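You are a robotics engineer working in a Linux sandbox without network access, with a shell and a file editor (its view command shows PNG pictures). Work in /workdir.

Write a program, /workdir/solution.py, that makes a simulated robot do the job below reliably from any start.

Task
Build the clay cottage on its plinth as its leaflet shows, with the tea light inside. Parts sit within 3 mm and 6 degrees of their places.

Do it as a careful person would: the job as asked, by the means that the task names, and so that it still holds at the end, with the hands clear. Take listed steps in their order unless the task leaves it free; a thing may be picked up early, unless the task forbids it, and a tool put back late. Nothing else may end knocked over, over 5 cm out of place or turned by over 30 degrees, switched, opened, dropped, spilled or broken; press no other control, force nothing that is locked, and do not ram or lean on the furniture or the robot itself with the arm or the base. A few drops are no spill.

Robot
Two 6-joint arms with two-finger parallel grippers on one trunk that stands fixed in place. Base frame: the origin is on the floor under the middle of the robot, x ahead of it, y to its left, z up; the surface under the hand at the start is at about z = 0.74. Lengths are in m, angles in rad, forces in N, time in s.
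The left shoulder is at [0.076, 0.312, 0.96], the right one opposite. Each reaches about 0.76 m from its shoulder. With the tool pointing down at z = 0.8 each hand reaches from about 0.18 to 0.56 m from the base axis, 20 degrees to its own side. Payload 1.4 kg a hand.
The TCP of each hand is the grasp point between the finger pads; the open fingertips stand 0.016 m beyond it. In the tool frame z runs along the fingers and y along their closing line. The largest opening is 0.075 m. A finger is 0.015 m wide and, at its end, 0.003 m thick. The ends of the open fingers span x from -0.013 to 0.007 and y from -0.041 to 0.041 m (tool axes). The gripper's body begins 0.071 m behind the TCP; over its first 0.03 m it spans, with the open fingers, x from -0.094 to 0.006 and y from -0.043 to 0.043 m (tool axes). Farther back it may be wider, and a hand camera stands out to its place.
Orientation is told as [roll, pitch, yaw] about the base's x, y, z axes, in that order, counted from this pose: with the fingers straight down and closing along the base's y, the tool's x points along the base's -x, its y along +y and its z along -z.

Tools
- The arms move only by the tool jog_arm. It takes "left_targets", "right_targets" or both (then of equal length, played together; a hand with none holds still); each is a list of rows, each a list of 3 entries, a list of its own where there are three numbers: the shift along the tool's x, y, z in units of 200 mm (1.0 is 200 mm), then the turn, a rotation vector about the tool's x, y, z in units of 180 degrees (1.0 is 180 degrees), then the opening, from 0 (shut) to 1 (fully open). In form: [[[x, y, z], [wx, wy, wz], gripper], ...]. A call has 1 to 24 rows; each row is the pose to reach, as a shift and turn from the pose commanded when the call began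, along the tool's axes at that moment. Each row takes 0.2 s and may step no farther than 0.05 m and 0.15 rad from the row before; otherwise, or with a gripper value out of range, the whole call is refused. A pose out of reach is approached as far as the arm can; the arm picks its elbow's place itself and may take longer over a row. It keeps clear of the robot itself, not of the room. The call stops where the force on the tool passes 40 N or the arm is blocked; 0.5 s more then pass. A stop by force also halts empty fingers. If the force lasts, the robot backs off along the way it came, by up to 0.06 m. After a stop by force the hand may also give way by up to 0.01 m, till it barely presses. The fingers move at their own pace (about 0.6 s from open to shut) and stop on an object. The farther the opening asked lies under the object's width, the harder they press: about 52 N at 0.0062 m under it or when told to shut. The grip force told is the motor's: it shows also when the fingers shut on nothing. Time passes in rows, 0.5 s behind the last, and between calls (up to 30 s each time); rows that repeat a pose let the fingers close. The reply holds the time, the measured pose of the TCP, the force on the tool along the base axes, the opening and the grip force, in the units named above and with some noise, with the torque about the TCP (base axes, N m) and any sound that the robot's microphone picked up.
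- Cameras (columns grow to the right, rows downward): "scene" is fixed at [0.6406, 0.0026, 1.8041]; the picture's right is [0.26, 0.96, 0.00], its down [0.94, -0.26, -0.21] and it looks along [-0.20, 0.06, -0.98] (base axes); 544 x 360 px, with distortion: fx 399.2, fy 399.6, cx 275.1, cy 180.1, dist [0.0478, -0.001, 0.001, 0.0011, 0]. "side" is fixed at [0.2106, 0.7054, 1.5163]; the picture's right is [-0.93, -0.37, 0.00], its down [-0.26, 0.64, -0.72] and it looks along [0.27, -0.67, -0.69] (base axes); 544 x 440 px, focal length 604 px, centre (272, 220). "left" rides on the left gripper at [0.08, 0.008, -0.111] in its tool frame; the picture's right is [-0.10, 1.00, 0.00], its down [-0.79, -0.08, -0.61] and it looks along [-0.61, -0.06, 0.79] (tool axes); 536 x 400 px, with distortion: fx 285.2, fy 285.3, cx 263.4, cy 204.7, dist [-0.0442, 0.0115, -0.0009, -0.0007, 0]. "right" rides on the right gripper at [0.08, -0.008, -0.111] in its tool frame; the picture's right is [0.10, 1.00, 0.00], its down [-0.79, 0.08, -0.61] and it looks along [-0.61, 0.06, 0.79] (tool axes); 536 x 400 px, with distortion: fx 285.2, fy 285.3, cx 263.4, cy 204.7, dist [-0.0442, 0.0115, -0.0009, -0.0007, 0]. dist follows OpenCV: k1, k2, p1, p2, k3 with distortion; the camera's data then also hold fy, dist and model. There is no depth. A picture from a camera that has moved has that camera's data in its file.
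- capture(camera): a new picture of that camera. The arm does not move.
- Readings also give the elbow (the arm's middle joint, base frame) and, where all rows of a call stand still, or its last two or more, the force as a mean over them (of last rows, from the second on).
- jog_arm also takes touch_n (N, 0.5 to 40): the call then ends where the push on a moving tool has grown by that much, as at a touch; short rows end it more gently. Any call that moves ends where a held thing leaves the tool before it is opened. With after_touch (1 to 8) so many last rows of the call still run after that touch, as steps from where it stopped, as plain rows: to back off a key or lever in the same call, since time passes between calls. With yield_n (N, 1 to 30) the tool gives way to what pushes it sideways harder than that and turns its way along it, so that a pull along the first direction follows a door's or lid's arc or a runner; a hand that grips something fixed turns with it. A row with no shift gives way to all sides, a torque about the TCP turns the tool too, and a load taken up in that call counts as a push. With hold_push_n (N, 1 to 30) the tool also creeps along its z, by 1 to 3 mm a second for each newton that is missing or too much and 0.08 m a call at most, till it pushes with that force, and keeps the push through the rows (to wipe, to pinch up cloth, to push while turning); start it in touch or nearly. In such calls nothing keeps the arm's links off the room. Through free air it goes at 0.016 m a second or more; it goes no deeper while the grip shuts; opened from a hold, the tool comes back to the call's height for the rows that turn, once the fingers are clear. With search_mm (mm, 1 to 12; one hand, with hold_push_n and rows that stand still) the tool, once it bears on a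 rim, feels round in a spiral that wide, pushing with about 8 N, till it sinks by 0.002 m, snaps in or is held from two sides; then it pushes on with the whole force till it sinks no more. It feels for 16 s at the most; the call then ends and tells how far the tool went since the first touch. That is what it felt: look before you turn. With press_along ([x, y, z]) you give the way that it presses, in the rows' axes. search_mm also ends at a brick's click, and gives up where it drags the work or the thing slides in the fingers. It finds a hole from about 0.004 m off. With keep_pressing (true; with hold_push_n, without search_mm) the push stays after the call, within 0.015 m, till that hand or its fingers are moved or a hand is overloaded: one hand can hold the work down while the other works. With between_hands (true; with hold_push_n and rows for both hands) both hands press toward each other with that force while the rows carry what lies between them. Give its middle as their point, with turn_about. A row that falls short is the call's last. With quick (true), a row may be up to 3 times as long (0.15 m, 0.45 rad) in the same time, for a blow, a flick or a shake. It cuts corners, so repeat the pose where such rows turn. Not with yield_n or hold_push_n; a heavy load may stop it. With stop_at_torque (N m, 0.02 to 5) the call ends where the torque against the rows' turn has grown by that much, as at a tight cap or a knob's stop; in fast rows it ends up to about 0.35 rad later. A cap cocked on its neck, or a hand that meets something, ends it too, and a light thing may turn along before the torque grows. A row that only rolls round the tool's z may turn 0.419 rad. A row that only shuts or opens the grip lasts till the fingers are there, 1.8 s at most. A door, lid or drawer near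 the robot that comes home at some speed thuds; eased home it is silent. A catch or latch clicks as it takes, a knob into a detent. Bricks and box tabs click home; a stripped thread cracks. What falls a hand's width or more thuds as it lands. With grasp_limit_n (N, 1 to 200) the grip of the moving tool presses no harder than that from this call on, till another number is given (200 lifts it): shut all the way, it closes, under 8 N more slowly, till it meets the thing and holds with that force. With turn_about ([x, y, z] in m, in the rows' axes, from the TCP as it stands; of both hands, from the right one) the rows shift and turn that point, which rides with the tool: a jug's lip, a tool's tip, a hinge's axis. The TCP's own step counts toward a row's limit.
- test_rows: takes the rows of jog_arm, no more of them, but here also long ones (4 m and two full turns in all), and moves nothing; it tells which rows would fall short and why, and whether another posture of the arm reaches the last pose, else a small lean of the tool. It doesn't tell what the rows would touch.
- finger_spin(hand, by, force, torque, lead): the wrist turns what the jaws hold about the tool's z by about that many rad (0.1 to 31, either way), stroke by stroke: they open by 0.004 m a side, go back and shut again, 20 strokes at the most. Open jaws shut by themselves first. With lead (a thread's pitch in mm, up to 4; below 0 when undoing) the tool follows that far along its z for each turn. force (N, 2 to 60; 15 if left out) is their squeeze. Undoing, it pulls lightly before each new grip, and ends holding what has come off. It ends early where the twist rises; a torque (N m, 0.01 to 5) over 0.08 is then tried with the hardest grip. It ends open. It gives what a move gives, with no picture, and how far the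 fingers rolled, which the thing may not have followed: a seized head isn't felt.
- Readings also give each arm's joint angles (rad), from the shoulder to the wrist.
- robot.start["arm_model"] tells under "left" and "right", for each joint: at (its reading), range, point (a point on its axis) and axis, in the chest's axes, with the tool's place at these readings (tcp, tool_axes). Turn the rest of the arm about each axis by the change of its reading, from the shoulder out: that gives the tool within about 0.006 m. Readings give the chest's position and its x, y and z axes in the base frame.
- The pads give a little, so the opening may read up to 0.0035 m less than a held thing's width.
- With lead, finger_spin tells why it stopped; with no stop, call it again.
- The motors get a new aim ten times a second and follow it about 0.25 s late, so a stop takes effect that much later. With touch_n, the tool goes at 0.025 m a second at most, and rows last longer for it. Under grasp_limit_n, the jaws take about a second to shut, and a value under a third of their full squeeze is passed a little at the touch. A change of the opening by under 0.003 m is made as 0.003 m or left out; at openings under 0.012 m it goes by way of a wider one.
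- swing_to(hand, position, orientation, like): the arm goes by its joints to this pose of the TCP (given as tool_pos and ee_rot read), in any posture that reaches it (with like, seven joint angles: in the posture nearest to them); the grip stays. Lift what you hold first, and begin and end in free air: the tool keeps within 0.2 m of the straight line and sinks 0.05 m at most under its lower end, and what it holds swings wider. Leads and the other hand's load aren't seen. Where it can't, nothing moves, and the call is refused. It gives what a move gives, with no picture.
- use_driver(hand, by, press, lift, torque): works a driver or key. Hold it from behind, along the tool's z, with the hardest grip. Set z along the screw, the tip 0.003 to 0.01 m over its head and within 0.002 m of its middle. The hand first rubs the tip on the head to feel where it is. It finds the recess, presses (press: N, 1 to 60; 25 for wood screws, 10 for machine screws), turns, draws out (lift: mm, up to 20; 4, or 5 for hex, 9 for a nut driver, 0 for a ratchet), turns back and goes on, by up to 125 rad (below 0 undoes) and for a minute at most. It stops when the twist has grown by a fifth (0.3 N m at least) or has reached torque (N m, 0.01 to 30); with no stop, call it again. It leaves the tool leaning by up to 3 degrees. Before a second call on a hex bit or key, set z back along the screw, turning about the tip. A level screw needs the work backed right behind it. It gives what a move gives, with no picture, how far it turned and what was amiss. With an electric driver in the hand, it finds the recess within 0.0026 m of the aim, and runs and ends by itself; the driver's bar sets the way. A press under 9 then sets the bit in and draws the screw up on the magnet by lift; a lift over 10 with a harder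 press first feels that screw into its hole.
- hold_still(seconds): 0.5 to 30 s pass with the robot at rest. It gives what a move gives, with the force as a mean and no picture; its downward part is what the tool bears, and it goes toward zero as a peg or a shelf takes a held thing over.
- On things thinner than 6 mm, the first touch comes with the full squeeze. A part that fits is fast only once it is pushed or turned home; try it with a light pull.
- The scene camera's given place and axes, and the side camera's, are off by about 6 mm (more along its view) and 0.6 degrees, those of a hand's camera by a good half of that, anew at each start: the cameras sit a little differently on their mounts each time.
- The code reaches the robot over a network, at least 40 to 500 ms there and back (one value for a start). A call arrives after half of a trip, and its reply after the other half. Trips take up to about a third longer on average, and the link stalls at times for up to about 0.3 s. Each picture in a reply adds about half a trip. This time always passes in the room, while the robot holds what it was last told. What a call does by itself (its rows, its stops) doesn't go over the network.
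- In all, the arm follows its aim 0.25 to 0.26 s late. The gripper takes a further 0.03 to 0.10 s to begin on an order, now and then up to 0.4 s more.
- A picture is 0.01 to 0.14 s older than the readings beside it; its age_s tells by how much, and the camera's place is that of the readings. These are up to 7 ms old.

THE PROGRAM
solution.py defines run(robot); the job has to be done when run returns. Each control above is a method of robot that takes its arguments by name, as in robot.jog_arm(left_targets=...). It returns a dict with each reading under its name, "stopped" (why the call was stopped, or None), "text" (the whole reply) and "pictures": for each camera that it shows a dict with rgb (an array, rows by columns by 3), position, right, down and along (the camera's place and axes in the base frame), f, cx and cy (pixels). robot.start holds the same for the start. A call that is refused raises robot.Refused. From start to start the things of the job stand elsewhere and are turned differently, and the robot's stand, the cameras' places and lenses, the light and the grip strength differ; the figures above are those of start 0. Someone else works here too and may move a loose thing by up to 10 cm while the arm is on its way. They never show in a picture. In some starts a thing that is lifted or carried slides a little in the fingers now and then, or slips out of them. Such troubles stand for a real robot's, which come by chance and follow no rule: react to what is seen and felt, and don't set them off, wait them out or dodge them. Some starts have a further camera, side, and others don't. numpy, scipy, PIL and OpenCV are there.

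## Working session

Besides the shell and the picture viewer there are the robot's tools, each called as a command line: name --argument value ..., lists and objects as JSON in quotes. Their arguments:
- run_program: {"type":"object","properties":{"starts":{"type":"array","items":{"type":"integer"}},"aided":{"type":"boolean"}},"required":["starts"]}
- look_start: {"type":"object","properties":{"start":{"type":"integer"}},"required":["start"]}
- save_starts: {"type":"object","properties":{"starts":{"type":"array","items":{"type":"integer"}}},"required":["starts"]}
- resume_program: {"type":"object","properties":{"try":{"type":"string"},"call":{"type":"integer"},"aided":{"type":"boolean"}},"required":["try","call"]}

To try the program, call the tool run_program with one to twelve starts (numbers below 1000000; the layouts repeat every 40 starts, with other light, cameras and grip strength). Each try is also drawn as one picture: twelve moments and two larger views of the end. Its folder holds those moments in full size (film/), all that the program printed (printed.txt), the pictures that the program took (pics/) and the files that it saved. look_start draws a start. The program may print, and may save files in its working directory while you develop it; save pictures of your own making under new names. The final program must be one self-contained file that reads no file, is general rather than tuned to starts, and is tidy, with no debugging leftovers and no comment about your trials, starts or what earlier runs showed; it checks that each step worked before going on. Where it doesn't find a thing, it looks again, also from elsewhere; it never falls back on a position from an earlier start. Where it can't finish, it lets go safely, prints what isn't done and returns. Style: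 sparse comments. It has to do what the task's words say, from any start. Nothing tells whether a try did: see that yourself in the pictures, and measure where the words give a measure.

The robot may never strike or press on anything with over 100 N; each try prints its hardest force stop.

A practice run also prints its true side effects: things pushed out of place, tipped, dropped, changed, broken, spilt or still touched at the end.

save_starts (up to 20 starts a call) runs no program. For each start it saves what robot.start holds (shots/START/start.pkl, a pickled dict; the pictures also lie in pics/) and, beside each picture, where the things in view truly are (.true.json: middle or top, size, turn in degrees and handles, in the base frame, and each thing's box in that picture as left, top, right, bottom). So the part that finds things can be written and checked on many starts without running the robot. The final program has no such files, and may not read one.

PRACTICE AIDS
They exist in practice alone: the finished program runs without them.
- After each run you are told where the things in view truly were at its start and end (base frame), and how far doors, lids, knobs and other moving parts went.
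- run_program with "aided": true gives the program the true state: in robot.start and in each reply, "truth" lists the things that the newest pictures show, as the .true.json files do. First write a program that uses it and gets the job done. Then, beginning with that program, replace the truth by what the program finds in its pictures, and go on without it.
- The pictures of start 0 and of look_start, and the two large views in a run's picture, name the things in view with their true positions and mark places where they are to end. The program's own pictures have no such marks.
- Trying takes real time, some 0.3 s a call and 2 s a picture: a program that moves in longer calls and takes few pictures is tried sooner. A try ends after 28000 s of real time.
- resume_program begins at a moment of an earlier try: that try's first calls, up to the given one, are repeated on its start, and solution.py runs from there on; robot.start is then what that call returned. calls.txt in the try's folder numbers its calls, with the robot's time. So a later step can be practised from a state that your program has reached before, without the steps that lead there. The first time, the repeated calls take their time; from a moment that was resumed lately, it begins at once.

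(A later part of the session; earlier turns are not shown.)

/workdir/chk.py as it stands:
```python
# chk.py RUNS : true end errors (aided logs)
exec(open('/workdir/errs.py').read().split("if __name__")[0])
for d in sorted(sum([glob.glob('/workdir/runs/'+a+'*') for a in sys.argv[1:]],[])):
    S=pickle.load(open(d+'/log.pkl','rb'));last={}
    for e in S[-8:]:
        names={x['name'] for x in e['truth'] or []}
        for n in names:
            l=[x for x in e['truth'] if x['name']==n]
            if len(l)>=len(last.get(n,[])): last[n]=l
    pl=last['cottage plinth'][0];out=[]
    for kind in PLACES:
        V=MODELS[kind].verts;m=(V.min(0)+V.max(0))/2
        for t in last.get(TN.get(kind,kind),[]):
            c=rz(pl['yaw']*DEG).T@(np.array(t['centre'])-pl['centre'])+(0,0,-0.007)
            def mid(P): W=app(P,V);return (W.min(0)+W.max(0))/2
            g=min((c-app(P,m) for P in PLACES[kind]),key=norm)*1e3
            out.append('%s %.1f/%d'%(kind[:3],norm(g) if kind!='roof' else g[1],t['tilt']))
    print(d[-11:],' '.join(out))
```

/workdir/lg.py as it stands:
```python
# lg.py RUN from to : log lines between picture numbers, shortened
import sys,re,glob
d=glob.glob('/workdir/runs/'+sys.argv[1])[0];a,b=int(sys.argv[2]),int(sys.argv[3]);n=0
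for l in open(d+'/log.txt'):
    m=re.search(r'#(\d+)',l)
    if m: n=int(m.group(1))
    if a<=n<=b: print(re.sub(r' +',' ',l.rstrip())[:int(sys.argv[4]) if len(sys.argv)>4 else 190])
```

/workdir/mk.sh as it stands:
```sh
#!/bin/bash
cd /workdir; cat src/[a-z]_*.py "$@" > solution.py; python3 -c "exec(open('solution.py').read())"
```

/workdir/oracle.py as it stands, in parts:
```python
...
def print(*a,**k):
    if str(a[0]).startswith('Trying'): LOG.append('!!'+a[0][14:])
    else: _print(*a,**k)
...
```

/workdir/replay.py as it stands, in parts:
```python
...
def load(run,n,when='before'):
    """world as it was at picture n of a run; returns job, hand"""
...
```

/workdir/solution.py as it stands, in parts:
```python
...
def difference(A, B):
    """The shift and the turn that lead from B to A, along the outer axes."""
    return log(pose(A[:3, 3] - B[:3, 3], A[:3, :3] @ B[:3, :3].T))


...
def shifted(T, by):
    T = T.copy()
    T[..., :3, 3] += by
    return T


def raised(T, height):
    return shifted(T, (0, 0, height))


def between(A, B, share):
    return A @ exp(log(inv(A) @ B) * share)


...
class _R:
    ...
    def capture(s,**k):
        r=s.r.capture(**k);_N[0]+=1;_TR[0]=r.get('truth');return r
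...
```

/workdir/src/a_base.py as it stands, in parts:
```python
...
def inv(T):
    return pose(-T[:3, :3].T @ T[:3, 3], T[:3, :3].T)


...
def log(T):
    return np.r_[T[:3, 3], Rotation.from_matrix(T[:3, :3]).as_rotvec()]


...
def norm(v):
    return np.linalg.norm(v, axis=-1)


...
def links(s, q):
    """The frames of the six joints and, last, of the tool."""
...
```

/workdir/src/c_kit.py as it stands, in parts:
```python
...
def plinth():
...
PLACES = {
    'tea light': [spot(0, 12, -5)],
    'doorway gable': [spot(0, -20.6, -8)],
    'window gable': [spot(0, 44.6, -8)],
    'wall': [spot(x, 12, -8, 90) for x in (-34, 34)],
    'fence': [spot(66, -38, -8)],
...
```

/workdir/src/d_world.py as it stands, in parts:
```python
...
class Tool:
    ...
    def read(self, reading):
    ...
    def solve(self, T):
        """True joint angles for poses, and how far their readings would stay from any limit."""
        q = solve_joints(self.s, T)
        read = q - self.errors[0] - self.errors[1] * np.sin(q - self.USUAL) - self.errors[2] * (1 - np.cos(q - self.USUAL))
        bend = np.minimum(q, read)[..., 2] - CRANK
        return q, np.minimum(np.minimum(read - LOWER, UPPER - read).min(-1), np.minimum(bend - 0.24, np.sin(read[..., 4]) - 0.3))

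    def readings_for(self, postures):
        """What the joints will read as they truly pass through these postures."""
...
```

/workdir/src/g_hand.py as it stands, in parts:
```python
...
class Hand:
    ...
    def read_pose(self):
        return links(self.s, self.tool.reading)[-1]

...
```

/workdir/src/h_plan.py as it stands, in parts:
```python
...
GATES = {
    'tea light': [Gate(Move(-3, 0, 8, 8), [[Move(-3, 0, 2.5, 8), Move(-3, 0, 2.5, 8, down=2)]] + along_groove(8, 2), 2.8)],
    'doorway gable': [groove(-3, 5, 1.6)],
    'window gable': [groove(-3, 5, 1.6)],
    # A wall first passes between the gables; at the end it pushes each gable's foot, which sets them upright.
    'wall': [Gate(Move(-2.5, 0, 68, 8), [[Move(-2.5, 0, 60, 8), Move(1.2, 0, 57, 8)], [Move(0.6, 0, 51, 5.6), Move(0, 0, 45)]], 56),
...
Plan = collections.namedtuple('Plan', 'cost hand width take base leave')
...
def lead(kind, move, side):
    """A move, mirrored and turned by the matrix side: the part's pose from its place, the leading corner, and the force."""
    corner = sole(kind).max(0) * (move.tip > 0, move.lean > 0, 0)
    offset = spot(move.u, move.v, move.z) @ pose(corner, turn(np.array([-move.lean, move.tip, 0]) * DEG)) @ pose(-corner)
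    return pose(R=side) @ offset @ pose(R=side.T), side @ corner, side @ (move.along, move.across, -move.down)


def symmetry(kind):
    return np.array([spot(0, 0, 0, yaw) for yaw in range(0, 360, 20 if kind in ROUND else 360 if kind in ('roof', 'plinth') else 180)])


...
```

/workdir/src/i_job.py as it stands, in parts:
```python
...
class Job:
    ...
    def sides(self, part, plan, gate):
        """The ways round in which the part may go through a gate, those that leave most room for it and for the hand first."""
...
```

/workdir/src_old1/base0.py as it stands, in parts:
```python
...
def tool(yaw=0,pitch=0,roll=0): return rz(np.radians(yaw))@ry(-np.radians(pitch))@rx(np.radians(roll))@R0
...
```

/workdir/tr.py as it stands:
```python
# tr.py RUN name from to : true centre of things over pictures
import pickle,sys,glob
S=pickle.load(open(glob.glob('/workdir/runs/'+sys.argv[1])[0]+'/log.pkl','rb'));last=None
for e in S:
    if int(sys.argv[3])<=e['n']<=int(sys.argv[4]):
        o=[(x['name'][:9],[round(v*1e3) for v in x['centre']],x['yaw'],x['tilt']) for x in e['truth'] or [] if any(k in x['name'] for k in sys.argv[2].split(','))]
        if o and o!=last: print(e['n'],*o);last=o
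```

View /tmp/a.png

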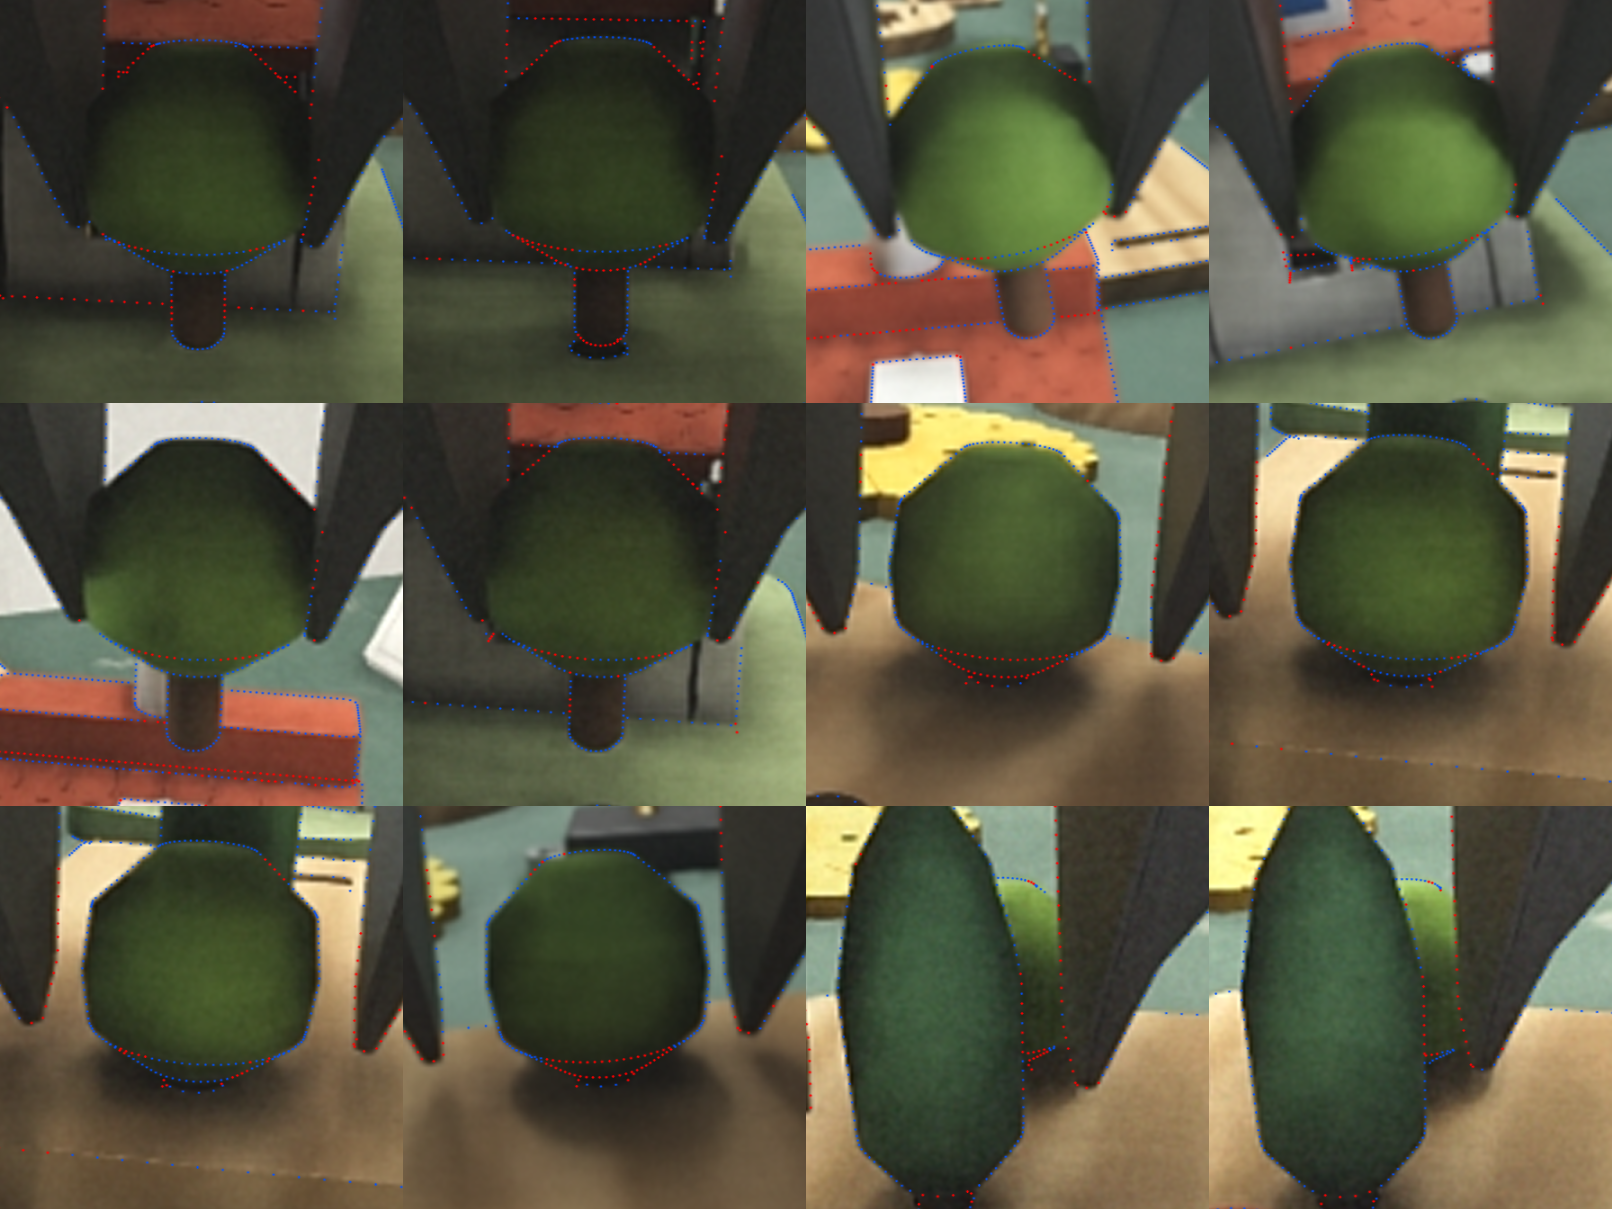

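View /tmp/b.png

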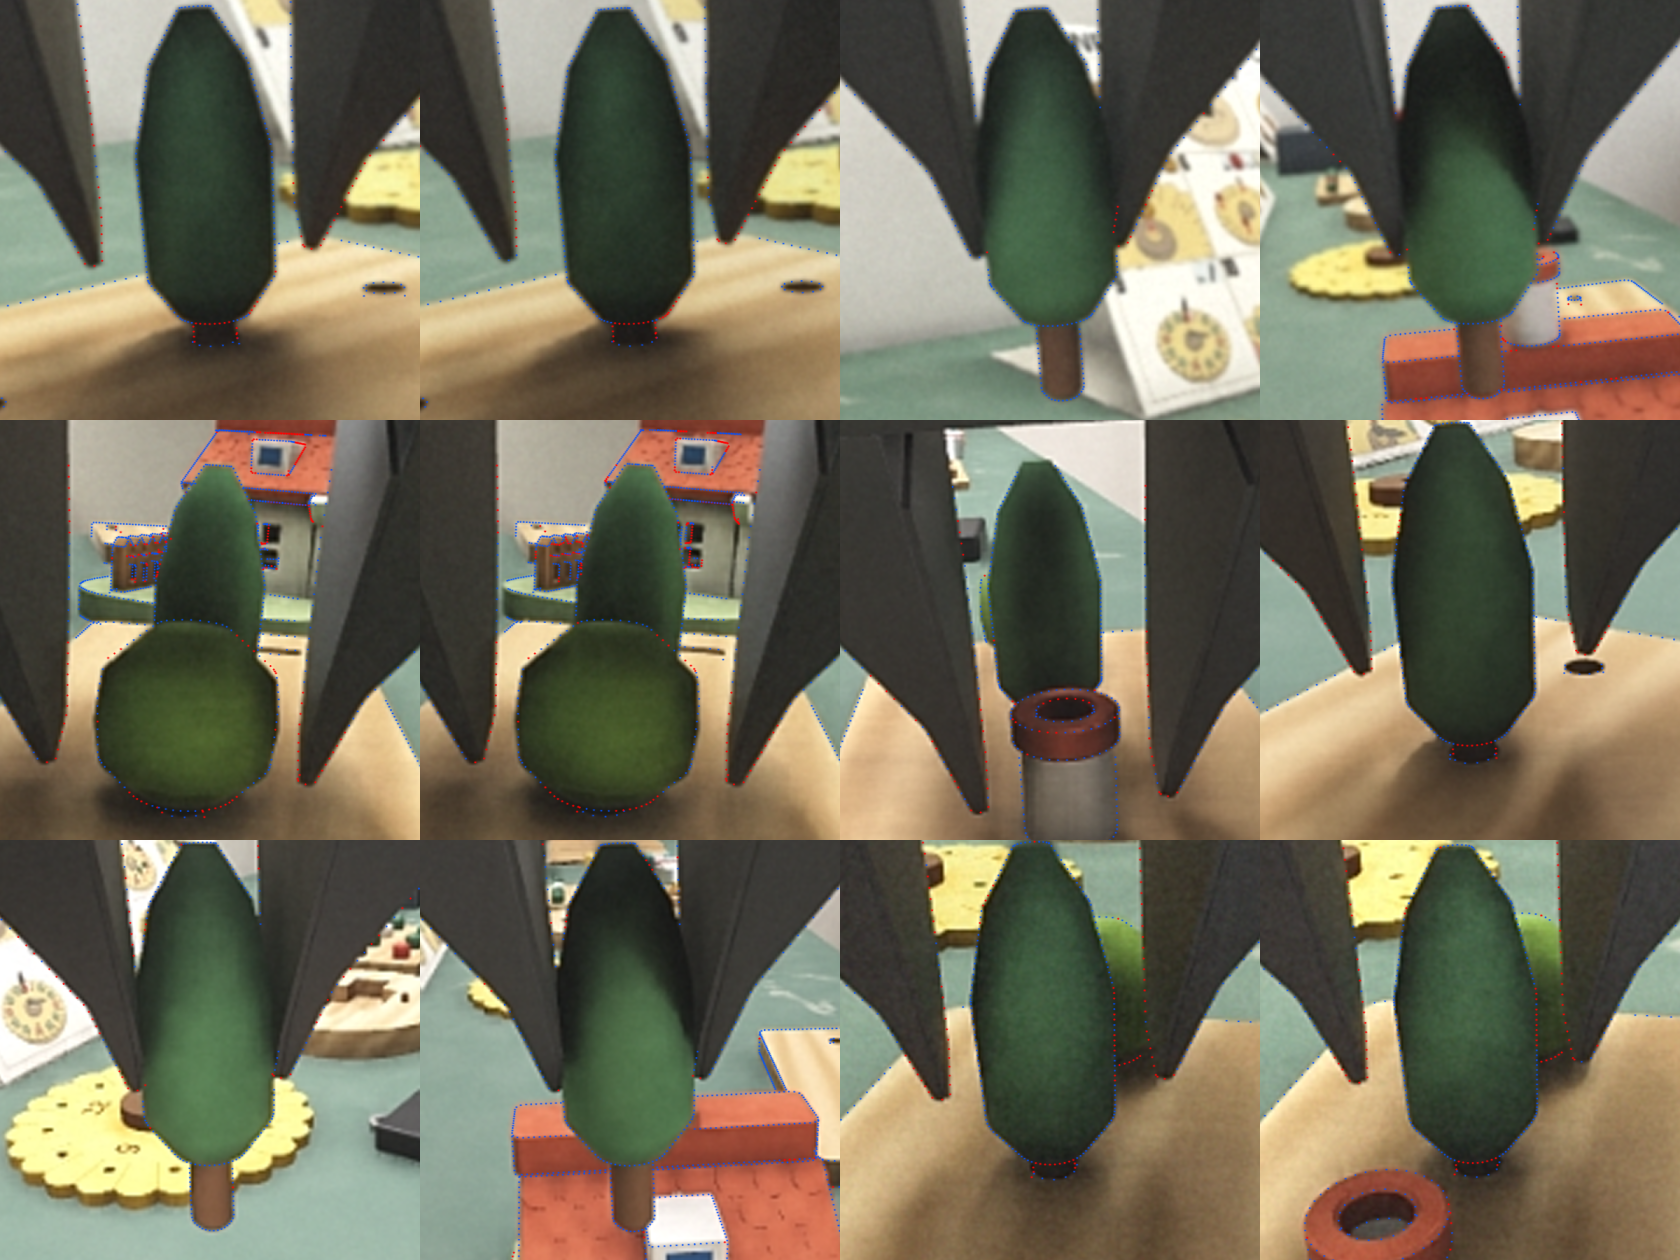

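```bash
cd /workdir && cp -r src src_old7 && python3 chk.py 025; for s in 24 26 32; do echo == $s; grep -E "final (roof|ridge|chim|door.*gab|window)" runs/025_start$s/log.txt | tail -6; grep -E "(FEEL|DONE|OPEN) (rid|chi)" runs/025_start$s/log.txt | cut -c1-200; done
```

```text
025_start23 tea 0.8/0 doo 1.3/0 win 1.5/0 wal 1.7/0 wal 1.2/0 fen 0.5/0 doo 0.9/0 roo 1.3/35 roo -0.9/35 rid 1.3/0 chi 2.0/0 pop 1.0/0 rou 0.8/0
025_start24 tea 0.4/0 doo 1.1/0 win 1.4/0 wal 0.7/0 wal 0.6/0 fen 1.2/0 doo 0.6/0 roo 2.1/35 roo 1.9/35 rid 2.7/0 chi 2.7/0 pop 0.9/0 rou 2.9/6
025_start25 tea 2.2/0 doo 1.4/0 win 1.2/0 wal 1.0/0 wal 1.7/0 fen 1.2/0 doo 1.3/0 roo 1.6/35 roo 0.4/35 rid 1.5/0 chi 1.4/0 pop 1.1/0 rou 1.2/0
025_start26 tea 1.0/0 doo 0.9/0 win 1.2/0 wal 1.6/0 wal 1.9/0 fen 1.6/0 doo 1.0/0 roo -1.2/35 roo -0.4/35 rid 2.2/0 chi 2.8/0 pop 0.7/0 rou 2.2/0
025_start27 tea 1.6/0 doo 0.9/0 win 1.3/0 wal 0.5/0 wal 1.5/0 fen 1.5/0 doo 0.6/0 roo -0.6/35 roo -0.6/35 rid 1.5/0 chi 1.5/0 pop 2.0/0 rou 2.0/0
025_start29 tea 1.0/0 doo 0.6/0 win 0.8/0 wal 0.8/0 wal 1.0/0 fen 1.0/0 doo 1.2/0 roo 1.2/35 roo -1.1/35 rid 0.5/0 chi 1.2/0 pop 1.4/0 rou 1.2/0
025_start30 tea 1.3/0 doo 1.1/0 win 0.8/0 wal 1.2/0 wal 0.8/0 fen 0.2/0 doo 1.0/0 roo 0.4/35 roo 0.2/35 rid 1.4/0 chi 2.3/0 pop 1.9/0 rou 3.1/7
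025_start31 tea 0.7/0 doo 1.5/1 win 1.4/0 wal 0.7/0 wal 1.0/0 fen 1.4/0 doo 1.1/0 roo 2.1/35 roo 0.2/35 rid 1.7/0 chi 1.7/0 pop 0.9/0 rou 1.0/0
025_start32 tea 1.4/0 doo 1.1/0 win 1.1/0 wal 1.5/0 wal 1.1/0 fen 1.0/0 doo 0.9/0 roo 1.0/35 roo 0.0/35 rid 2.9/0 chi 2.2/0 pop 1.0/0 rou 1.0/0
025_start33 tea 1.1/0 doo 1.5/0 win 1.0/0 wal 0.9/0 wal 1.1/0 fen 1.3/0 doo 1.0/0 roo 1.1/35 roo 1.4/35 rid 0.4/0 chi 0.2/0 pop 1.0/0 rou 1.2/0
025_start34 tea 1.7/0 doo 1.4/0 win 0.3/0 wal 1.5/0 wal 1.9/0 fen 1.2/0 doo 1.8/0 roo -0.4/35 roo -0.6/35 rid 1.3/0 chi 2.0/0 pop 0.5/0 rou 1.2/0
025_start35 tea 0.5/0 doo 0.5/0 win 0.6/0 wal 0.8/0 wal 1.5/0 fen 0.5/0 doo 0.7/0 roo -0.2/35 roo 0.6/35 rid 1.6/0 chi 2.2/0 pop 0.4/0 rou 0.6/0
== 24
1779   final doorway gable [0.1 -0.3 -0.1 -0.7 -0.1 -0.3]
1779   final window gable [0.5 0.0 0.0 -0.4 -0.2 -0.0]
1779   final roof 1 [-0.1 -1.7 -0.3 -0.1 0.1 -0.2]
1779   final roof 2 [-0.1 1.9 -0.2 -0.1 0.1 0.0]
1779   final ridge [-0.7 -0.9 -0.1 -0.1 -0.1 0.2]
1779   final chimney [1.0 0.2 -0.2 0.5 0.2 -0.0]
1352   FEEL rid 0/1 (-2.0 0.6 8.8 t0.3 l0.0) (-0.7 0.2 2.5 t-0.2 l-0.0) (-0.3 2.0 -1.2 t0.0 l-0.4) seen (-0.6 -0.1 -0.1 t-0.2 l-0.3) pl 0.1
1357   OPEN rid [ 0.9 -0.2  0.5] [-1.4 -0.3 -1.3]
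1360 DONE ridge [-0.7 -0.3 -0.3 0.0 0.1 -0.0] True
1490   FEEL chi 180/1 (-1.3 1.3 8.4 t0.5 l-0.2) (1.7 0.5 3.2 t-0.3 l0.1) (0.1 0.9 -1.3 t-0.1 l-0.2) seen (-0.4 0.1 1.1 t-0.1 l0.1) pl 0.1
1495   OPEN chi [-0.8  0.2  0.7] [-0.1  0.3 -1.1]
1498 DONE chimney [0.9 0.1 -0.4 -0.4 0.1 -0.0] True
== 26
1248   final doorway gable [-0.2 0.0 -0.2 -0.5 -0.0 0.0]
1248   final window gable [-0.4 0.3 -0.1 0.4 0.1 0.3]
1248   final roof 1 [0.2 -0.2 -0.2 0.0 -0.3 0.1]
1248   final roof 2 [0.2 -1.1 -0.2 0.2 -0.2 0.1]
1248   final ridge [-0.3 1.5 -0.1 0.0 0.2 0.1]
1248   final chimney [-1.4 1.8 -0.5 0.4 0.5 0.1]
 949   FEEL rid 0/1 (0.6 -0.2 11.6 t-0.2 l0.0) (-0.2 -0.6 0.4 t0.2 l0.0) (-0.3 -0.8 -0.9 t0.1 l-0.0) seen (0.3 0.4 0.4 t0.2 l-0.1) pl 0.1
 953   OPEN rid [-1.4  0.9  2.2] [0.3 0.4 0. ]
 955 DONE ridge [-0.5 1.4 -0.2 0.0 0.1 -0.0] True
1050   FEEL chi 180/1 (0.2 -0.4 13.7 t-0.4 l0.1) (1.1 -1.0 3.9 t-0.2 l0.1) (0.3 0.6 0.1 t-0.1 l-0.0) seen (-0.5 -0.0 0.6 t0.1 l-0.1) pl 0.1
1052   OPEN chi [-1.   0.6  1.4] [-0.2  0.1  0.3]
1055 DONE chimney [-1.1 1.3 -0.1 -0.1 0.2 0.1] True
== 32
1590   final doorway gable [-0.1 -0.1 -0.2 -0.6 -0.0 0.1]
1590   final window gable [0.2 0.2 -0.1 -0.2 -0.0 0.1]
1590   final roof 1 [-0.2 0.5 -0.0 0.1 -0.0 0.1]
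1590   final roof 2 [-0.3 -0.3 -0.6 0.1 0.6 -0.1]
1590   final ridge [0.9 1.8 -0.3 0.1 0.0 0.1]
1590   final chimney [1.5 -0.2 -0.6 0.2 -0.1 0.1]
1228   FEEL rid 0/1 (-0.3 -0.1 8.8 t-0.2 l-0.0) (1.2 2.1 9.4 t-0.5 l-0.4) seen (2.3 3.1 11.8 t-0.9 l-0.6) pl 0.0
1242   FEEL rid 0/1 (0.7 0.5 11.7 t0.2 l0.0) (0.7 0.9 4.2 t0.1 l-0.1) (-0.2 0.2 -1.0 t0.0 l0.1) seen (1.1 0.9 0.6 t0.3 l-0.1) pl 0.0
1247   OPEN rid [0.5 1.  3.1] [ 0.   0.1 -1.6]
1250 DONE ridge [0.9 1.2 -0.2 0.0 0.2 0.2] True
1372   FEEL chi 0/1 (0.7 0.2 12.5 t-0.3 l0.0) (0.6 0.4 2.7 t-0.2 l0.0) (0.1 0.4 -0.5 t0.1 l-0.0) seen (1.1 -0.7 1.6 t0.1 l0.0) pl 0.0
1378   OPEN chi [0.4 0.2 1.6] [ 0.8 -0.8 -0.1]
1381 DONE chimney [1.7 -0.7 -0.4 0.1 -0.3 0.1] True
```

```bash
cd /workdir && python3 lg.py 025_start30 200 330 260 | head -70; python3 tr.py 025_start30 "plinth,gable" 34 50; cat src/a_base.py | sed -n 60,171p
```

```text
1022 #200 R lag[-1.1 -0.1 -4.1] PL:33/1.00/1.00 r2:247/0.97/0.96
1022 PLACE roof 2 in hand [-0.1 0.0 -1.1 -0.1 1.0 0.1] pitch 27
1026 #201 L at[-33.8 -1.7 68.1 -0.1 -0.5 -0.0] PL:153/0.97/1.00 r2:371/0.68/0.95
1026 #202 R at[-34.2 -2.4 67.7 -0.1 -0.8 0.0] lag[-2.8 -1.8 1.1] PL:179/0.80/0.97 w2:108/0.29/0.89 r2:257/0.96/0.96
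1030 #203 L at[3.1 -1.2 15.2 -0.1 -0.5 -0.0] PL:153/0.97/1.00 r2:316/0.87/0.96
1030 #204 R at[2.0 -1.8 14.7 -0.0 -0.1 0.1] lag[-1.2 1.3 3. ] PL:165/0.91/1.00 r2:254/0.89/0.97
1030 INSERT roof 2 5
1032 #205 L at[-4.8 0.4 5.7 -0.1 0.2 -0.0] PL:150/0.97/1.00 gD:111/0.51/0.89 r2:267/0.89/0.93
1032 #206 R at[-4.4 0.6 5.3 0.1 0.3 -0.1] lag[0.2 0.1 2.3] PL:138/0.87/1.00 w1:129/0.49/0.96 r2:257/0.90/0.96
1037 #207 L at[-4.7 1.0 0.8 -0.1 0.1 0.3] PL:143/0.98/1.00 r2:228/0.87/0.97
1037 #208 R at[-5.8 0.0 0.0 -0.1 0.3 0.4] lag[-1.5 1. 0.5] PL:138/0.92/1.00 r2:237/0.94/0.96
1037 FEEL r2 0/1 (-4.4 0.6 5.3 t0.3 l-0.1) (-4.7 2.2 0.9 t0.6 l0.0) seen (-5.8 0.0 0.0 t0.3 l0.1) pl 0.1
1037 IN r2 5 1
1040 OPEN r2 [-0. 0.2 -0.2] [-0. -0. -0.]
1043 #209 L at[-5.0 -1.3 0.5 -0.1 0.5 0.8] PL:138/0.98/1.00 r2:338/0.84/0.94 MOVED r2[0.8 -1.4 0.4 0.0 0.2 0.3]
1043 #210 R at[-0.3 0.2 -0.1 -0.2 0.5 0.4] lag[-0.6 0.9 -0.3] PL:115/0.91/1.00 r2:284/0.83/0.92 MOVED r2[4.7 1.5 -0.5 -0.1 0.0 -0.3]
1043 DONE roof 2 [-0.3 0.2 -0.1 -0.2 0.5 0.4] True
1043 REVIEW
1051 #211 R at[0.1 0.2 -0.1 -0.4 0.0 -0.1] PL:373/0.77/1.00 r2:353/0.81/0.94
1065 #212 L at[0.0 0.2 0.0 -0.2 0.5 -0.1] PL:187/0.95/1.00 r2:302/0.86/0.94
1073 #213 L at[-0.0 0.1 0.0 -0.2 0.8 -0.1] PL:130/0.95/0.99 r2:207/0.81/0.98
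1094 #214 R at[-0.1 0.1 -0.0 -0.0 0.8 -0.2] PL:426/0.83/1.00 r2:301/0.83/0.93
1094 final tea light [0.2 0.7 0.6 -0.3 -0.4 0.1]
1094 final doorway gable [-0.1 -0.5 -0.2 0.0 0.2 0.2]
1094 final window gable [-0.1 0.2 -0.0 0.1 0.1 0.1]
1094 final wall 1 [0.4 -0.1 -0.7 0.2 -0.0 -0.1]
1094 final wall 2 [0.3 0.3 -0.7 0.5 -0.0 0.2]
1094 final fence [-0.2 0.5 -0.7 0.8 0.2 0.2]
1094 final door [0.1 0.5 -0.7 0.3 0.3 0.5]
1094 final roof 1 [0.2 0.1 -0.3 0.2 2.1 -0.1]
1094 final roof 2 [-0.1 0.1 -0.0 -0.0 0.8 -0.2]
1094 final ridge [197.5 -115.4 -79.3 -0.2 -0.0 8.5]
1094 final chimney [244.2 -108.7 -91.4 -0.6 -0.4 8.4]
1094 final poplar [208.4 -80.1 -0.9 -0.3 -0.1 8.4]
1094 final round tree [413.4 -79.8 -0.9 1.4 -1.3 8.4]
1130 GRASP ridge left cost 1.1 pitch 7 [ 309. -115. 746.] take [-0. -1. 25.]
1140 #215 L to[-13.0 0.9 -87.0 -0.4 -0.2 0.3] lag[2.7 0.4 3.6] PL:301/0.96/1.00 PB:242/0.68/0.99 rid:263/0.98/1.00
1142 #216 L to[-5.8 1.7 -43.7 -0.4 0.1 0.2] lag[2.1 0. 4.7] PL:224/0.93/1.00 PB:185/0.62/0.99 rid:246/0.98/1.00
1144 #217 L to[-4.4 -0.6 -22.8 -0.0 -0.2 0.1] lag[ 3.2 -1.4 5.5] PL:206/0.91/1.00 PB:165/0.59/1.00 rid:201/0.98/1.00
1147 #218 L to[-0.7 0.0 -0.5 -0.0 -0.1 -0.1] lag[ 3. -0.8 4.9] PL:186/0.93/1.00 PB:145/0.53/0.99 rid:197/0.88/1.00
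1150 SHUT rid [-0.1 0.1 1.6] [ 0. -0. 0.]
1150 gripped 21.1 of 22.0
1153 #219 L lag[-0.5 -0.2 0.7] PL:402/0.94/1.00 rid:129/0.98/1.00
1153 PLACE ridge in hand [0.1 -0.9 -2.0 -0.2 -0.1 -0.0] pitch 7
1157 #220 R at[-0.4 -1.9 57.7 -0.2 0.2 0.3]
1157 #221 L at[-0.4 -2.0 57.4 -0.4 0.1 0.0] lag[-0.4 0.8 -2.7] PL:256/0.97/1.00 rid:99/0.86/1.00
1157 #222 R at[-0.4 -2.0 57.4 -0.4 0.1 0.0]
1157 #223 L at[-0.4 -2.0 57.4 -0.4 0.0 0.0] lag[-0.3 0.7 -2.6] PL:255/0.97/1.00 rid:99/0.87/1.00
1170 #224 R at[-0.5 -2.0 57.8 -0.3 0.1 0.0] PL:256/0.92/1.00 rid:102/0.95/0.96
1172 #225 R at[-0.6 -0.5 20.5 0.1 0.0 0.1] PL:259/0.93/1.00 rid:173/0.91/1.00
1172 #226 L at[0.1 -0.6 20.3 -0.0 -0.0 0.1] PL:285/0.95/1.00 rid:105/0.85/1.00
1172 INSERT ridge 12
1174 #227 R at[0.3 1.3 13.5 0.3 -0.2 -0.1] PL:259/0.94/1.00 r1:119/0.38/0.98 rid:187/0.74/1.00
1174 #228 L at[0.4 1.1 13.6 0.2 -0.2 -0.0] PL:274/0.95/1.00 rid:103/0.82/1.00
1179 #229 R at[-1.1 -0.5 -0.3 -0.2 0.0 0.2] PL:255/0.95/1.00 rid:167/0.86/1.00
1179 #230 L at[-0.8 -0.5 -0.4 -0.1 -0.0 0.1] PL:310/0.93/1.00 rid:90/0.84/1.00
1179 FEEL rid 0/1 (0.4 1.1 13.6 t-0.2 l-0.2) (0.6 -0.3 3.9 t-0.0 l-0.0) (-0.4 -1.3 -0.9 t0.0 l0.3) seen (-0.8 -0.5 -0.4 t-0.0 l0.1) pl 0.0
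1179 IN rid 12 1
1182 OPEN rid [-0.4 -1. 0.8] [0.2 0.5 0.7]
1185 #231 R at[-1.0 -0.2 -0.3 -0.2 0.1 0.2] PL:253/0.94/1.00 rid:239/0.96/1.00
1185 #232 L at[-0.6 -0.3 -0.3 -0.2 0.1 0.1] PL:248/0.97/1.00 rid:95/0.87/1.00
1185 DONE ridge [-0.6 -0.3 -0.3 -0.2 0.1 0.1] True
1185 REVIEW
1198 #233 R at[-0.8 -0.4 -0.2 -0.2 0.4 0.1] PL:283/0.81/1.00 rid:216/0.96/1.00
1218 #234 L at[-0.8 -0.4 -0.3 -0.2 0.2 0.0] PL:256/0.97/1.00 rid:217/0.81/1.00
1226 #235 L at[-0.8 -0.3 -0.3 -0.1 -0.1 -0.0] PL:216/0.97/1.00 rid:237/0.85/1.00
1245 #236 R at[-0.8 -0.3 -0.3 -0.1 -0.1 -0.1] PL:434/0.84/1.00 rid:230/0.97/1.00
1245 final tea light [0.2 0.7 0.6 -0.3 -0.4 0.1]
1245 final doorway gable [-0.2 -0.3 -0.2 0.2 0.1 0.0]
1245 final window gable [-0.0 0.5 -0.2 0.4 -0.1 -0.3]
34 ('cottage p', [469, 64, 747], 82.0, 0) ('doorway g', [508, 375, 789], -79.0, 0) ('window ga', [527, 272, 789], -79.0, 0)
37 ('cottage p', [469, 64, 747], 82.0, 0) ('doorway g', [506, 374, 883], -79.0, 1) ('window ga', [527, 272, 789], -79.0, 0)
38 ('cottage p', [469, 64, 747], 82.0, 0) ('doorway g', [487, 63, 878], 82.0, 1) ('window ga', [527, 272, 789], -79.0, 0)
40 ('cottage p', [469, 64, 747], 82.0, 0) ('doorway g', [489, 62, 809], 81.0, 1) ('window ga', [527, 272, 789], -79.0, 0)
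42 ('cottage p', [478, 60, 747], 81.0, 0) ('doorway g', [509, 57, 805], 82.0, 7) ('window ga', [527, 272, 789], -79.0, 0)
44 ('cottage p', [478, 60, 747], 81.0, 0) ('doorway g', [534, 44, 801], 80.0, 7) ('window ga', [527, 272, 789], -79.0, 0)
46 ('cottage p', [478, 60, 747], 81.0, 0) ('doorway g', [526, 49, 801], 80.0, 6) ('window ga', [527, 272, 789], -79.0, 0)
47 ('cottage p', [477, 60, 747], 81.0, 0) ('doorway g', [525, 50, 801], 80.0, 6) ('window ga', [527, 272, 789], -79.0, 0)
48 ('cottage p', [477, 60, 747], 81.0, 0) ('doorway g', [532, 31, 874], 84.0, 11) ('window ga', [527, 272, 789], -79.0, 0)
50 ('cottage p', [477, 60, 747], 81.0, 0) ('doorway g', [496, 38, 884], -124.0, 5) ('window ga', [527, 272, 789], -79.0, 0)
def inv(T):
    return pose(-T[:3, :3].T @ T[:3, 3], T[:3, :3].T)


def app(T, points):
    return np.asarray(points, float) @ T[:3, :3].T + T[:3, 3]


def exp(twist):
    return pose(twist[:3], turn(twist[3:]))


def log(T):
    return np.r_[T[:3, 3], Rotation.from_matrix(T[:3, :3]).as_rotvec()]


def difference(A, B):
    """The shift and the turn that lead from B to A, along the outer axes."""
    return log(pose(A[:3, 3] - B[:3, 3], A[:3, :3] @ B[:3, :3].T))


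def moved(T, by):
    return pose(T[:3, 3] + by[:3], turn(by[3:]) @ T[:3, :3])


def adjoint(T):
    R = T[:3, :3]
    return np.block([[R, np.cross(T[:3, 3], R.T).T], [np.zeros((3, 3)), R]])


def shifted(T, by):
    T = T.copy()
    T[..., :3, 3] += by
    return T


def raised(T, height):
    return shifted(T, (0, 0, height))


def between(A, B, share):
    return A @ exp(log(inv(A) @ B) * share)


def norm(v):
    return np.linalg.norm(v, axis=-1)


def heading(T):
    return np.arctan2(T[1, 0], T[0, 0])


# ---------------------------------------------------------------- kinematics

SIGN = {'left': 1, 'right': -1}
DOWN = np.diag([-1.0, 1.0, -1.0])
LOWER = np.array([-1.9, -1.536, 0.035, -1.536, 0.035, -2.059])
UPPER = np.array([1.5, 2.059, 3.054, 1.536, 3.107, 2.059])
UPPER_ARM, FOREARM, CRANK = 0.264, np.hypot(0.06, 0.245), np.arctan2(0.06, 0.245)


def shoulder(s):
    return np.array([0.06, 0.3 * s, 0.96])


def joint_axes(s):
    return np.array([[0, 0, -s], [0, 1, 0], [0, 1, 0], [0, 1, 0], [-s, 0, 0], [0, 1, 0]], float)


def links(s, q):
    """The frames of the six joints and, last, of the tool."""
    offsets = [shoulder(s), (0.02, 0, 0), (0, 0, UPPER_ARM), (-0.06, 0, 0.245), (0, 0, 0.074), (0, 0, 0)]
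    frames, T = [], np.eye(4)
    for offset, axis, angle in zip(offsets, joint_axes(s), q):
        T = T @ pose(offset, turn(axis * angle))
        frames.append(T)
    return frames + [T @ pose((0.044, -0.1663 * s, 0), rx(s * np.pi / 2))]


def solve_joints(s, T):
    """Joint angles for one tool pose or a stack of them; the elbow stays a little bent."""
    R = T[..., :3, :3]
    wrist = T[..., :3, 3] - R @ (0.044, 0, 0.1663) - shoulder(s)
    azimuth = np.arctan2(wrist[..., 1], wrist[..., 0])
    c, n = np.cos(azimuth)[..., None], np.sin(azimuth)[..., None]
    out, across, up = c * R[..., 0, :] + n * R[..., 1, :], c * R[..., 1, :] - n * R[..., 0, :], R[..., 2, :]
    q5 = np.arccos(np.clip(-s * across[..., 2], -1, 1))
    q6 = np.arctan2(-s * across[..., 0], across[..., 1])
    pitch = (np.arctan2(out[..., 2], up[..., 2]) + np.pi / 2) % (2 * np.pi) - np.pi / 2
    x = np.hypot(wrist[..., 0], wrist[..., 1]) - 0.02 - 0.074 * np.sin(pitch)
    z = wrist[..., 2] - 0.074 * np.cos(pitch)
    bend = np.arccos(np.clip((x * x + z * z - UPPER_ARM ** 2 - FOREARM ** 2) / (2 * UPPER_ARM * FOREARM), -1, 0.995))
    q2 = np.arctan2(x, z) - np.arctan2(FOREARM * np.sin(bend), UPPER_ARM + FOREARM * np.cos(bend))
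    return np.stack([-s * azimuth, q2, bend + CRANK, pitch - q2 - bend - CRANK, q5, q6], -1)


def gravity_torques(s, frames):
    masses = [(1, 1.3, (0, 0, 0.13)), (2, 1.0, (-0.05, 0, 0.12)), (3, 0.85, (0, 0, 0.06)), (6, 0.75, (-0.04, 0, -0.08))]
    torques = np.zeros(6)
    for j, axis in enumerate(joint_axes(s)):
        lever = sum(m * (app(frames[k], c) - frames[j][:3, 3]) for k, m, c in masses if k >= j)
        torques[j] = 9.81 * (frames[j][:3, :3] @ axis) @ (-lever[1], lever[0], 0)
    return torques


def camera_mount(s):
    return pose((0.0804, 0.008 * s, -0.1108), turn((-0.4965, -0.5474, 1.6018) if s > 0 else (-0.5335, -0.4837, 1.4156)))


def tool_pose(p, yaw=0, pitch=0, roll=0):
    """Fingers down, then leaning forward by pitch and sideways by roll."""
    return pose(p, rz(yaw) @ ry(-pitch) @ rx(roll) @ DOWN)
```

```bash
cd /workdir && awk '$1>=170 && $1<=300' runs/025_start30/log.txt | cut -c1-330 | head -50; ls runs/025_start30; head -5 runs/025_start30/calls.txt; awk -F'[ \t]+' '1' runs/025_start30/calls.txt | sed -n 125,160p | cut -c1-200
```

```text
 170   #26 R at[0.8 3.7 10.3 6.8 -3.8 0.2]  PL:757/0.95/1.00 tea:65/0.97/1.00
 170   #27 L at[0.7 4.5 9.7 6.5 -3.8 0.0] lag[ 1.4  1.8 -2.2] PL:701/0.84/0.99 tea:119/0.82/0.98
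 179   #28 R at[0.2 -1.1 0.6 0.1 0.1 0.0]  PL:663/0.96/1.00 tea:31/0.87/1.00
 179   #29 L at[-0.3 0.4 0.5 0.8 -0.3 0.1] lag[ 1.  -0.5  1.1] PL:685/0.84/0.99 tea:93/0.77/0.98
 179   FEEL tea -120/-1 (-4.4 1.6 7.2 t7.6 l0.1) (-2.4 0.2 0.5 t8.1 l0.1) (4.4 -0.2 -1.7 t7.1 l0.1) (2.3 0.2 -1.4 t-0.2 l-0.3) seen (-0.2 0.4 0.2 t0.8 l-0.2) pl 0.3
 179 IN tea 8 1
 182   OPEN tea [ 0.2 -0.1  0.2] [ 0.4 -0.3  0.6]
 185   #30 R at[0.0 0.3 0.2 0.0 0.1 0.1]  PL:771/0.96/1.00 tea:115/0.90/0.99
 185   #31 L at[0.1 0.5 0.3 0.0 -0.0 0.1] lag[-0.3 -0.2 -4.3] PL:831/0.86/1.00 tea:144/0.91/0.99
 185 DONE tea light [0.1 0.5 0.3 0.0 -0.0 0.1] True
 214   #32 R   PL:915/0.90/1.00 SB:204/0.96/1.00 gD:69/0.49/1.00
 214 GRASP doorway gable left cost 0.1 pitch 7 [497. 377. 744.] take [ 0.  0. 68.]
 219   #33 L to[-4.1 -0.4 -48.3 -0.1 0.9 -0.2] lag[ 0.9 -0.   2.2] SB:177/0.98/1.00 gD:288/0.89/0.99
 221   #34 L to[-6.6 -2.0 -47.5 0.3 0.2 -0.2] lag[2.4 0.4 3. ] SB:171/0.98/1.00 gD:259/0.87/1.00
 222   #35 L to[-3.1 -0.9 -22.4 0.2 0.3 -0.2] lag[2.5 1.1 3.9] SB:159/0.99/1.00 gD:195/0.85/1.00
 224   #36 L to[0.7 -0.4 -1.8 0.0 0.4 -0.1] lag[2.5 0.5 4.8] SB:158/0.97/1.00 gD:206/0.86/0.99
 226   SHUT gD [-0.5 -0.1  2.1] [ 0.4 -0.  -0.1]
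 226   gripped 7.4 of 8.0
 229   #37 L  lag[ 0.1 -0.4 -5.4] gD:164/0.80/0.99
 229 PLACE doorway gable in hand [-1.4 -0.7 -3.2 -0.5 -0.2 0.3] pitch 8
 238   #38 R at[2.2 2.2 89.0 0.6 -0.3 0.2]  PL:913/0.90/1.00 gD:290/0.73/1.00
 238   #39 L at[0.8 2.3 89.4 0.5 -0.3 0.1] lag[1.4 0.2 0.7] PL:612/0.93/0.99 gD:167/0.70/0.98
 243   #40 R at[-0.3 0.9 20.6 0.2 -0.0 -0.0]  PL:762/0.89/1.00 gD:306/0.84/1.00
 243   #41 L at[-0.6 0.6 20.2 0.3 0.1 -0.1] lag[ 1.2 -0.8  2.2] PL:598/0.93/1.00 gD:163/0.89/0.99
 243 INSERT doorway gable 12
 247   #42 R at[-2.7 -8.3 16.2 4.4 5.9 0.7]  PL:799/0.85/1.00 gD:302/0.78/0.97 MOVED PL[-3.6 -9.2 0.0 0.1 -0.0 -0.2]
 247   #43 L at[-3.2 -8.9 16.3 4.1 6.0 0.7] lag[16.8 -6.9  3.8] PL:561/0.89/1.00 gD:163/0.85/0.98 MOVED PL[-0.8 -2.0 -0.2 0.1 -0.1 -0.3] MOVED SB[1.6 1.6 -0.0 0.0 -0.0 -0.1]
 251 TEXT stopped in row 10 (left hand): the force on the tool passed its limit at 40 N (the readings are from after the stop); the commanded pose is now the measured one ["left joints allow a turn about the tool's z of: [0.698, 0.0]", 'stops so far: 1, the hardest at 40 N', 'stopped in row 10 (left hand): the force on the tool 
 251   FEEL gD 0/-1 (-3.4 8.3 12.1 t6.0 l4.1) seen (-6.9 25.6 -6.1 t5.5 l1.9) pl 12.0
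 251 TROUBLE in insert the left arm was stopped
 259 LOCATE plinth True
 269   #44 R   PL:850/0.88/1.00 gD:175/0.15/0.65
 269   found plinth [468.  61. 753.] 81
 290   #45 R at[-17.0 -33.8 17.1 -1.7 8.4 -1.4]  PL:833/0.89/1.00 gD:245/0.72/0.93 MOVED gD[-10.9 -3.8 15.0 -2.7 2.7 -1.7]
 290 PLACE doorway gable in hand [-10.9 -3.8 15.0 -2.7 2.7 -1.7] pitch 8
 292 TEXT None ['left hand out of reach, approached as far as the arm can: row 1 (row 1: joint 3, 4 at its end (1 is at the shoulder); short by 0.005 m and 0.0 rad)', "left joints allow a turn about the tool's z of: [0.0, 0.0]", 'stops so far: 1, the hardest at 40 N']
 292 TROUBLE in place the left arm was stopped on its way
 300 LOCATE plinth True
calls.txt
film
film.png
log.pkl
log.txt
pics
printed.txt
solution.py
1 3.6 s jog_arm
2 9.1 s jog_arm
3 10.0 s jog_arm
4 10.2 s capture
5 26.4 s jog_arm
125 354.9 s capture
126 361.7 s capture
127 368.2 s jog_arm
128 373.9 s jog_arm
129 375.0 s jog_arm
130 382.9 s jog_arm
131 385.0 s jog_arm
132 385.2 s capture
133 409.4 s jog_arm
134 411.9 s jog_arm
135 412.1 s capture
136 418.2 s jog_arm
137 421.7 s jog_arm
138 421.9 s capture
139 422.3 s capture
140 422.7 s capture
141 423.1 s capture
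142 424.4 s jog_arm
143 425.3 s jog_arm
144 426.4 s jog_arm
145 427.5 s jog_arm
146 427.7 s capture
147 428.1 s capture
148 429.5 s jog_arm
149 429.6 s capture
150 430.1 s capture
151 432.4 s jog_arm
152 433.3 s jog_arm
153 433.5 s capture
154 433.9 s capture
155 435.0 s jog_arm
156 436.1 s jog_arm
157 437.8 s jog_arm
158 438.7 s jog_arm
159 439.0 s capture
160 439.6 s capture
```

```bash
cd /workdir && cat > t.py <<'E'
exec(open('/workdir/replay.py').read())
np.set_printoptions(precision=3,suppress=True,linewidth=200)
for n in 39,41,43,45:
    j,h,e=load('025_start30',n,'before');h=j.hands[0];print(n,'reading',h.tool.reading,'q',h.tool.q,'room',h.tool.solve(h.T)[1],h.read_pose()[:3,3])
j,h,e=load('025_start30',41,'after');w=j.world;p=w['doorway gable'];h.width=0.008
leave=min((PLACES[p.kind][0]@S for S in symmetry(p.kind)),key=lambda L:norm(log(inv(w.plinth.T@L)@p.T)))
plan=Plan(0,h,0.008,inv(p.local),w.plinth,leave);g=GATES[p.kind][0]
print([np.diag(s) for s in j.sides(p,plan,g)])
print('home',h.tool.solve(w.plinth.T@leave@inv(p.local)))
for a,b in itertools.product((1,-1),(1,-1)):
    T=w.plinth.T@leave@lead(p.kind,g.hover,np.diag([a,b,1]))[0]@inv(p.local);q,r=h.tool.solve(T);rd=h.tool.readings_for([q])[0];print(a,b,q,r,'read',rd,links(1,rd)[-1][:3,3],T[:3,3])
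E
python3 t.py; sed -n 1,20p runs/025_start30/printed.txt | cut -c1-200; awk '$2>236 && $2<256' runs/025_start30/calls.txt
```

```text
39 reading [ 0.557  0.967  0.658  1.422  1.426 -1.182] q [ 0.547  0.978  0.666  1.47   1.443 -1.169] room 0.10936724815845245 [0.486 0.054 0.912]
41 reading [ 0.555  0.953  0.962  1.131  1.424 -1.183] q [ 0.55   0.964  0.964  1.176  1.44  -1.17 ] room 0.4026992737477053 [0.487 0.054 0.842]
43 reading [ 0.494  1.194  0.513  1.372  1.3   -1.234] q [ 0.489  1.204  0.52   1.423  1.318 -1.22 ] room 0.03350101358310942 [0.513 0.051 0.838]
45 reading [ 0.503  1.283  0.407  1.354  1.321 -1.237] q [ 0.497  1.3    0.402  1.404  1.34  -1.224] room -0.07820838143494446 [0.527 0.042 0.82 ]
[array([1., 1., 1.]), array([-1.,  1.,  1.])]
home (array([ 0.549,  0.979,  1.019,  1.103,  1.442, -1.171]), np.float64(0.4759537353488439))
1 1 [ 0.539  0.749  1.384  0.807  1.415 -1.177] 0.6853044935763484 read [ 0.542  0.738  1.383  0.761  1.398 -1.19 ] [0.482 0.06  0.838] [0.472 0.07  0.831]
1 -1 [ 0.492  1.201  0.534  1.475  1.311 -1.23 ] 0.048524815344964334 read [ 0.495  1.191  0.529  1.433  1.294 -1.244] [0.497 0.058 0.835] [0.487 0.068 0.831]
-1 1 [ 0.611  0.836  1.24   0.932  1.585 -1.122] 0.6467528180901979 read [ 0.619  0.825  1.239  0.886  1.57  -1.135] [0.479 0.051 0.837] [0.471 0.064 0.831]
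-1 -1 [ 0.558  1.311  0.34   1.612  1.467 -1.161] -0.1468235899987831 read [ 0.566  1.301  0.334  1.572  1.45  -1.175] [0.485 0.055 0.832] [0.486 0.061 0.831]
Trying again: the left arm was stopped.
Trying again: the left arm was stopped on its way.
Trying again: the left arm was stopped on its way.
Trying again: the left arm was stopped.
The cottage is built.
92 238.2 s jog_arm
93 238.4 s capture
94 239.1 s capture
95 240.7 s jog_arm
96 241.8 s jog_arm
97 242.9 s jog_arm
98 243.1 s capture
99 243.5 s capture
100 245.4 s jog_arm
101 246.7 s jog_arm
102 246.8 s capture
103 248.3 s capture
104 251.1 s jog_arm
```

```bash
cd /workdir && cp solution.py /tmp/sol_keep.py && cat > exp_j4.py <<'E'

def run(robot):
    np.set_printoptions(precision=3,suppress=True,linewidth=200)
    def show(r,tag):
        print(tag,r['t'],np.delete(r['left_joint angles'],2),r['left_tool_pos'],r['left_ft_force'],r.get('stopped'),[l for l in r['text'].splitlines() if not l.startswith(('left_','right_','chest','t:'))])
    def truth():
        r=robot.capture(camera='right');print([(x['name'],x['centre'],x['tilt']) for x in r['truth'] if x['name'] in('cottage plinth','doorway gable')])
    r=robot.hold_still(seconds=0.5);show(r,'start');truth()
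    order=shifted(links(1,np.delete(r['left_joint angles'],2))[-1],(-0.0012,0.0008,-0.0022));first=order
    def go(T,n):
        nonlocal order
        rows=[[(d[:3]/0.2).tolist(),(d[3:]/np.pi).tolist(),0.0] for d in (log(inv(order)@between(order,T,(k+1)/n)) for k in range(n))]
        r=robot.jog_arm(left_targets=rows);order=T;show(r,'go%d'%n);print('   lag',difference(links(1,np.delete(r['left_joint angles'],2))[-1],order)*1e3)
    T=links(1,np.array([0.495,1.191,0.529,1.433,1.294,-1.244]))[-1]
    go(T,5);truth();go(T,3);truth();go(T,10);truth()
    go(raised(first,0.02),10);truth();go(first,5)
    for k in range(1,6): go(between(first,T,k/5),1)
    truth()
E
./mk.sh exp_j4.py
```

```text
(no output)
```

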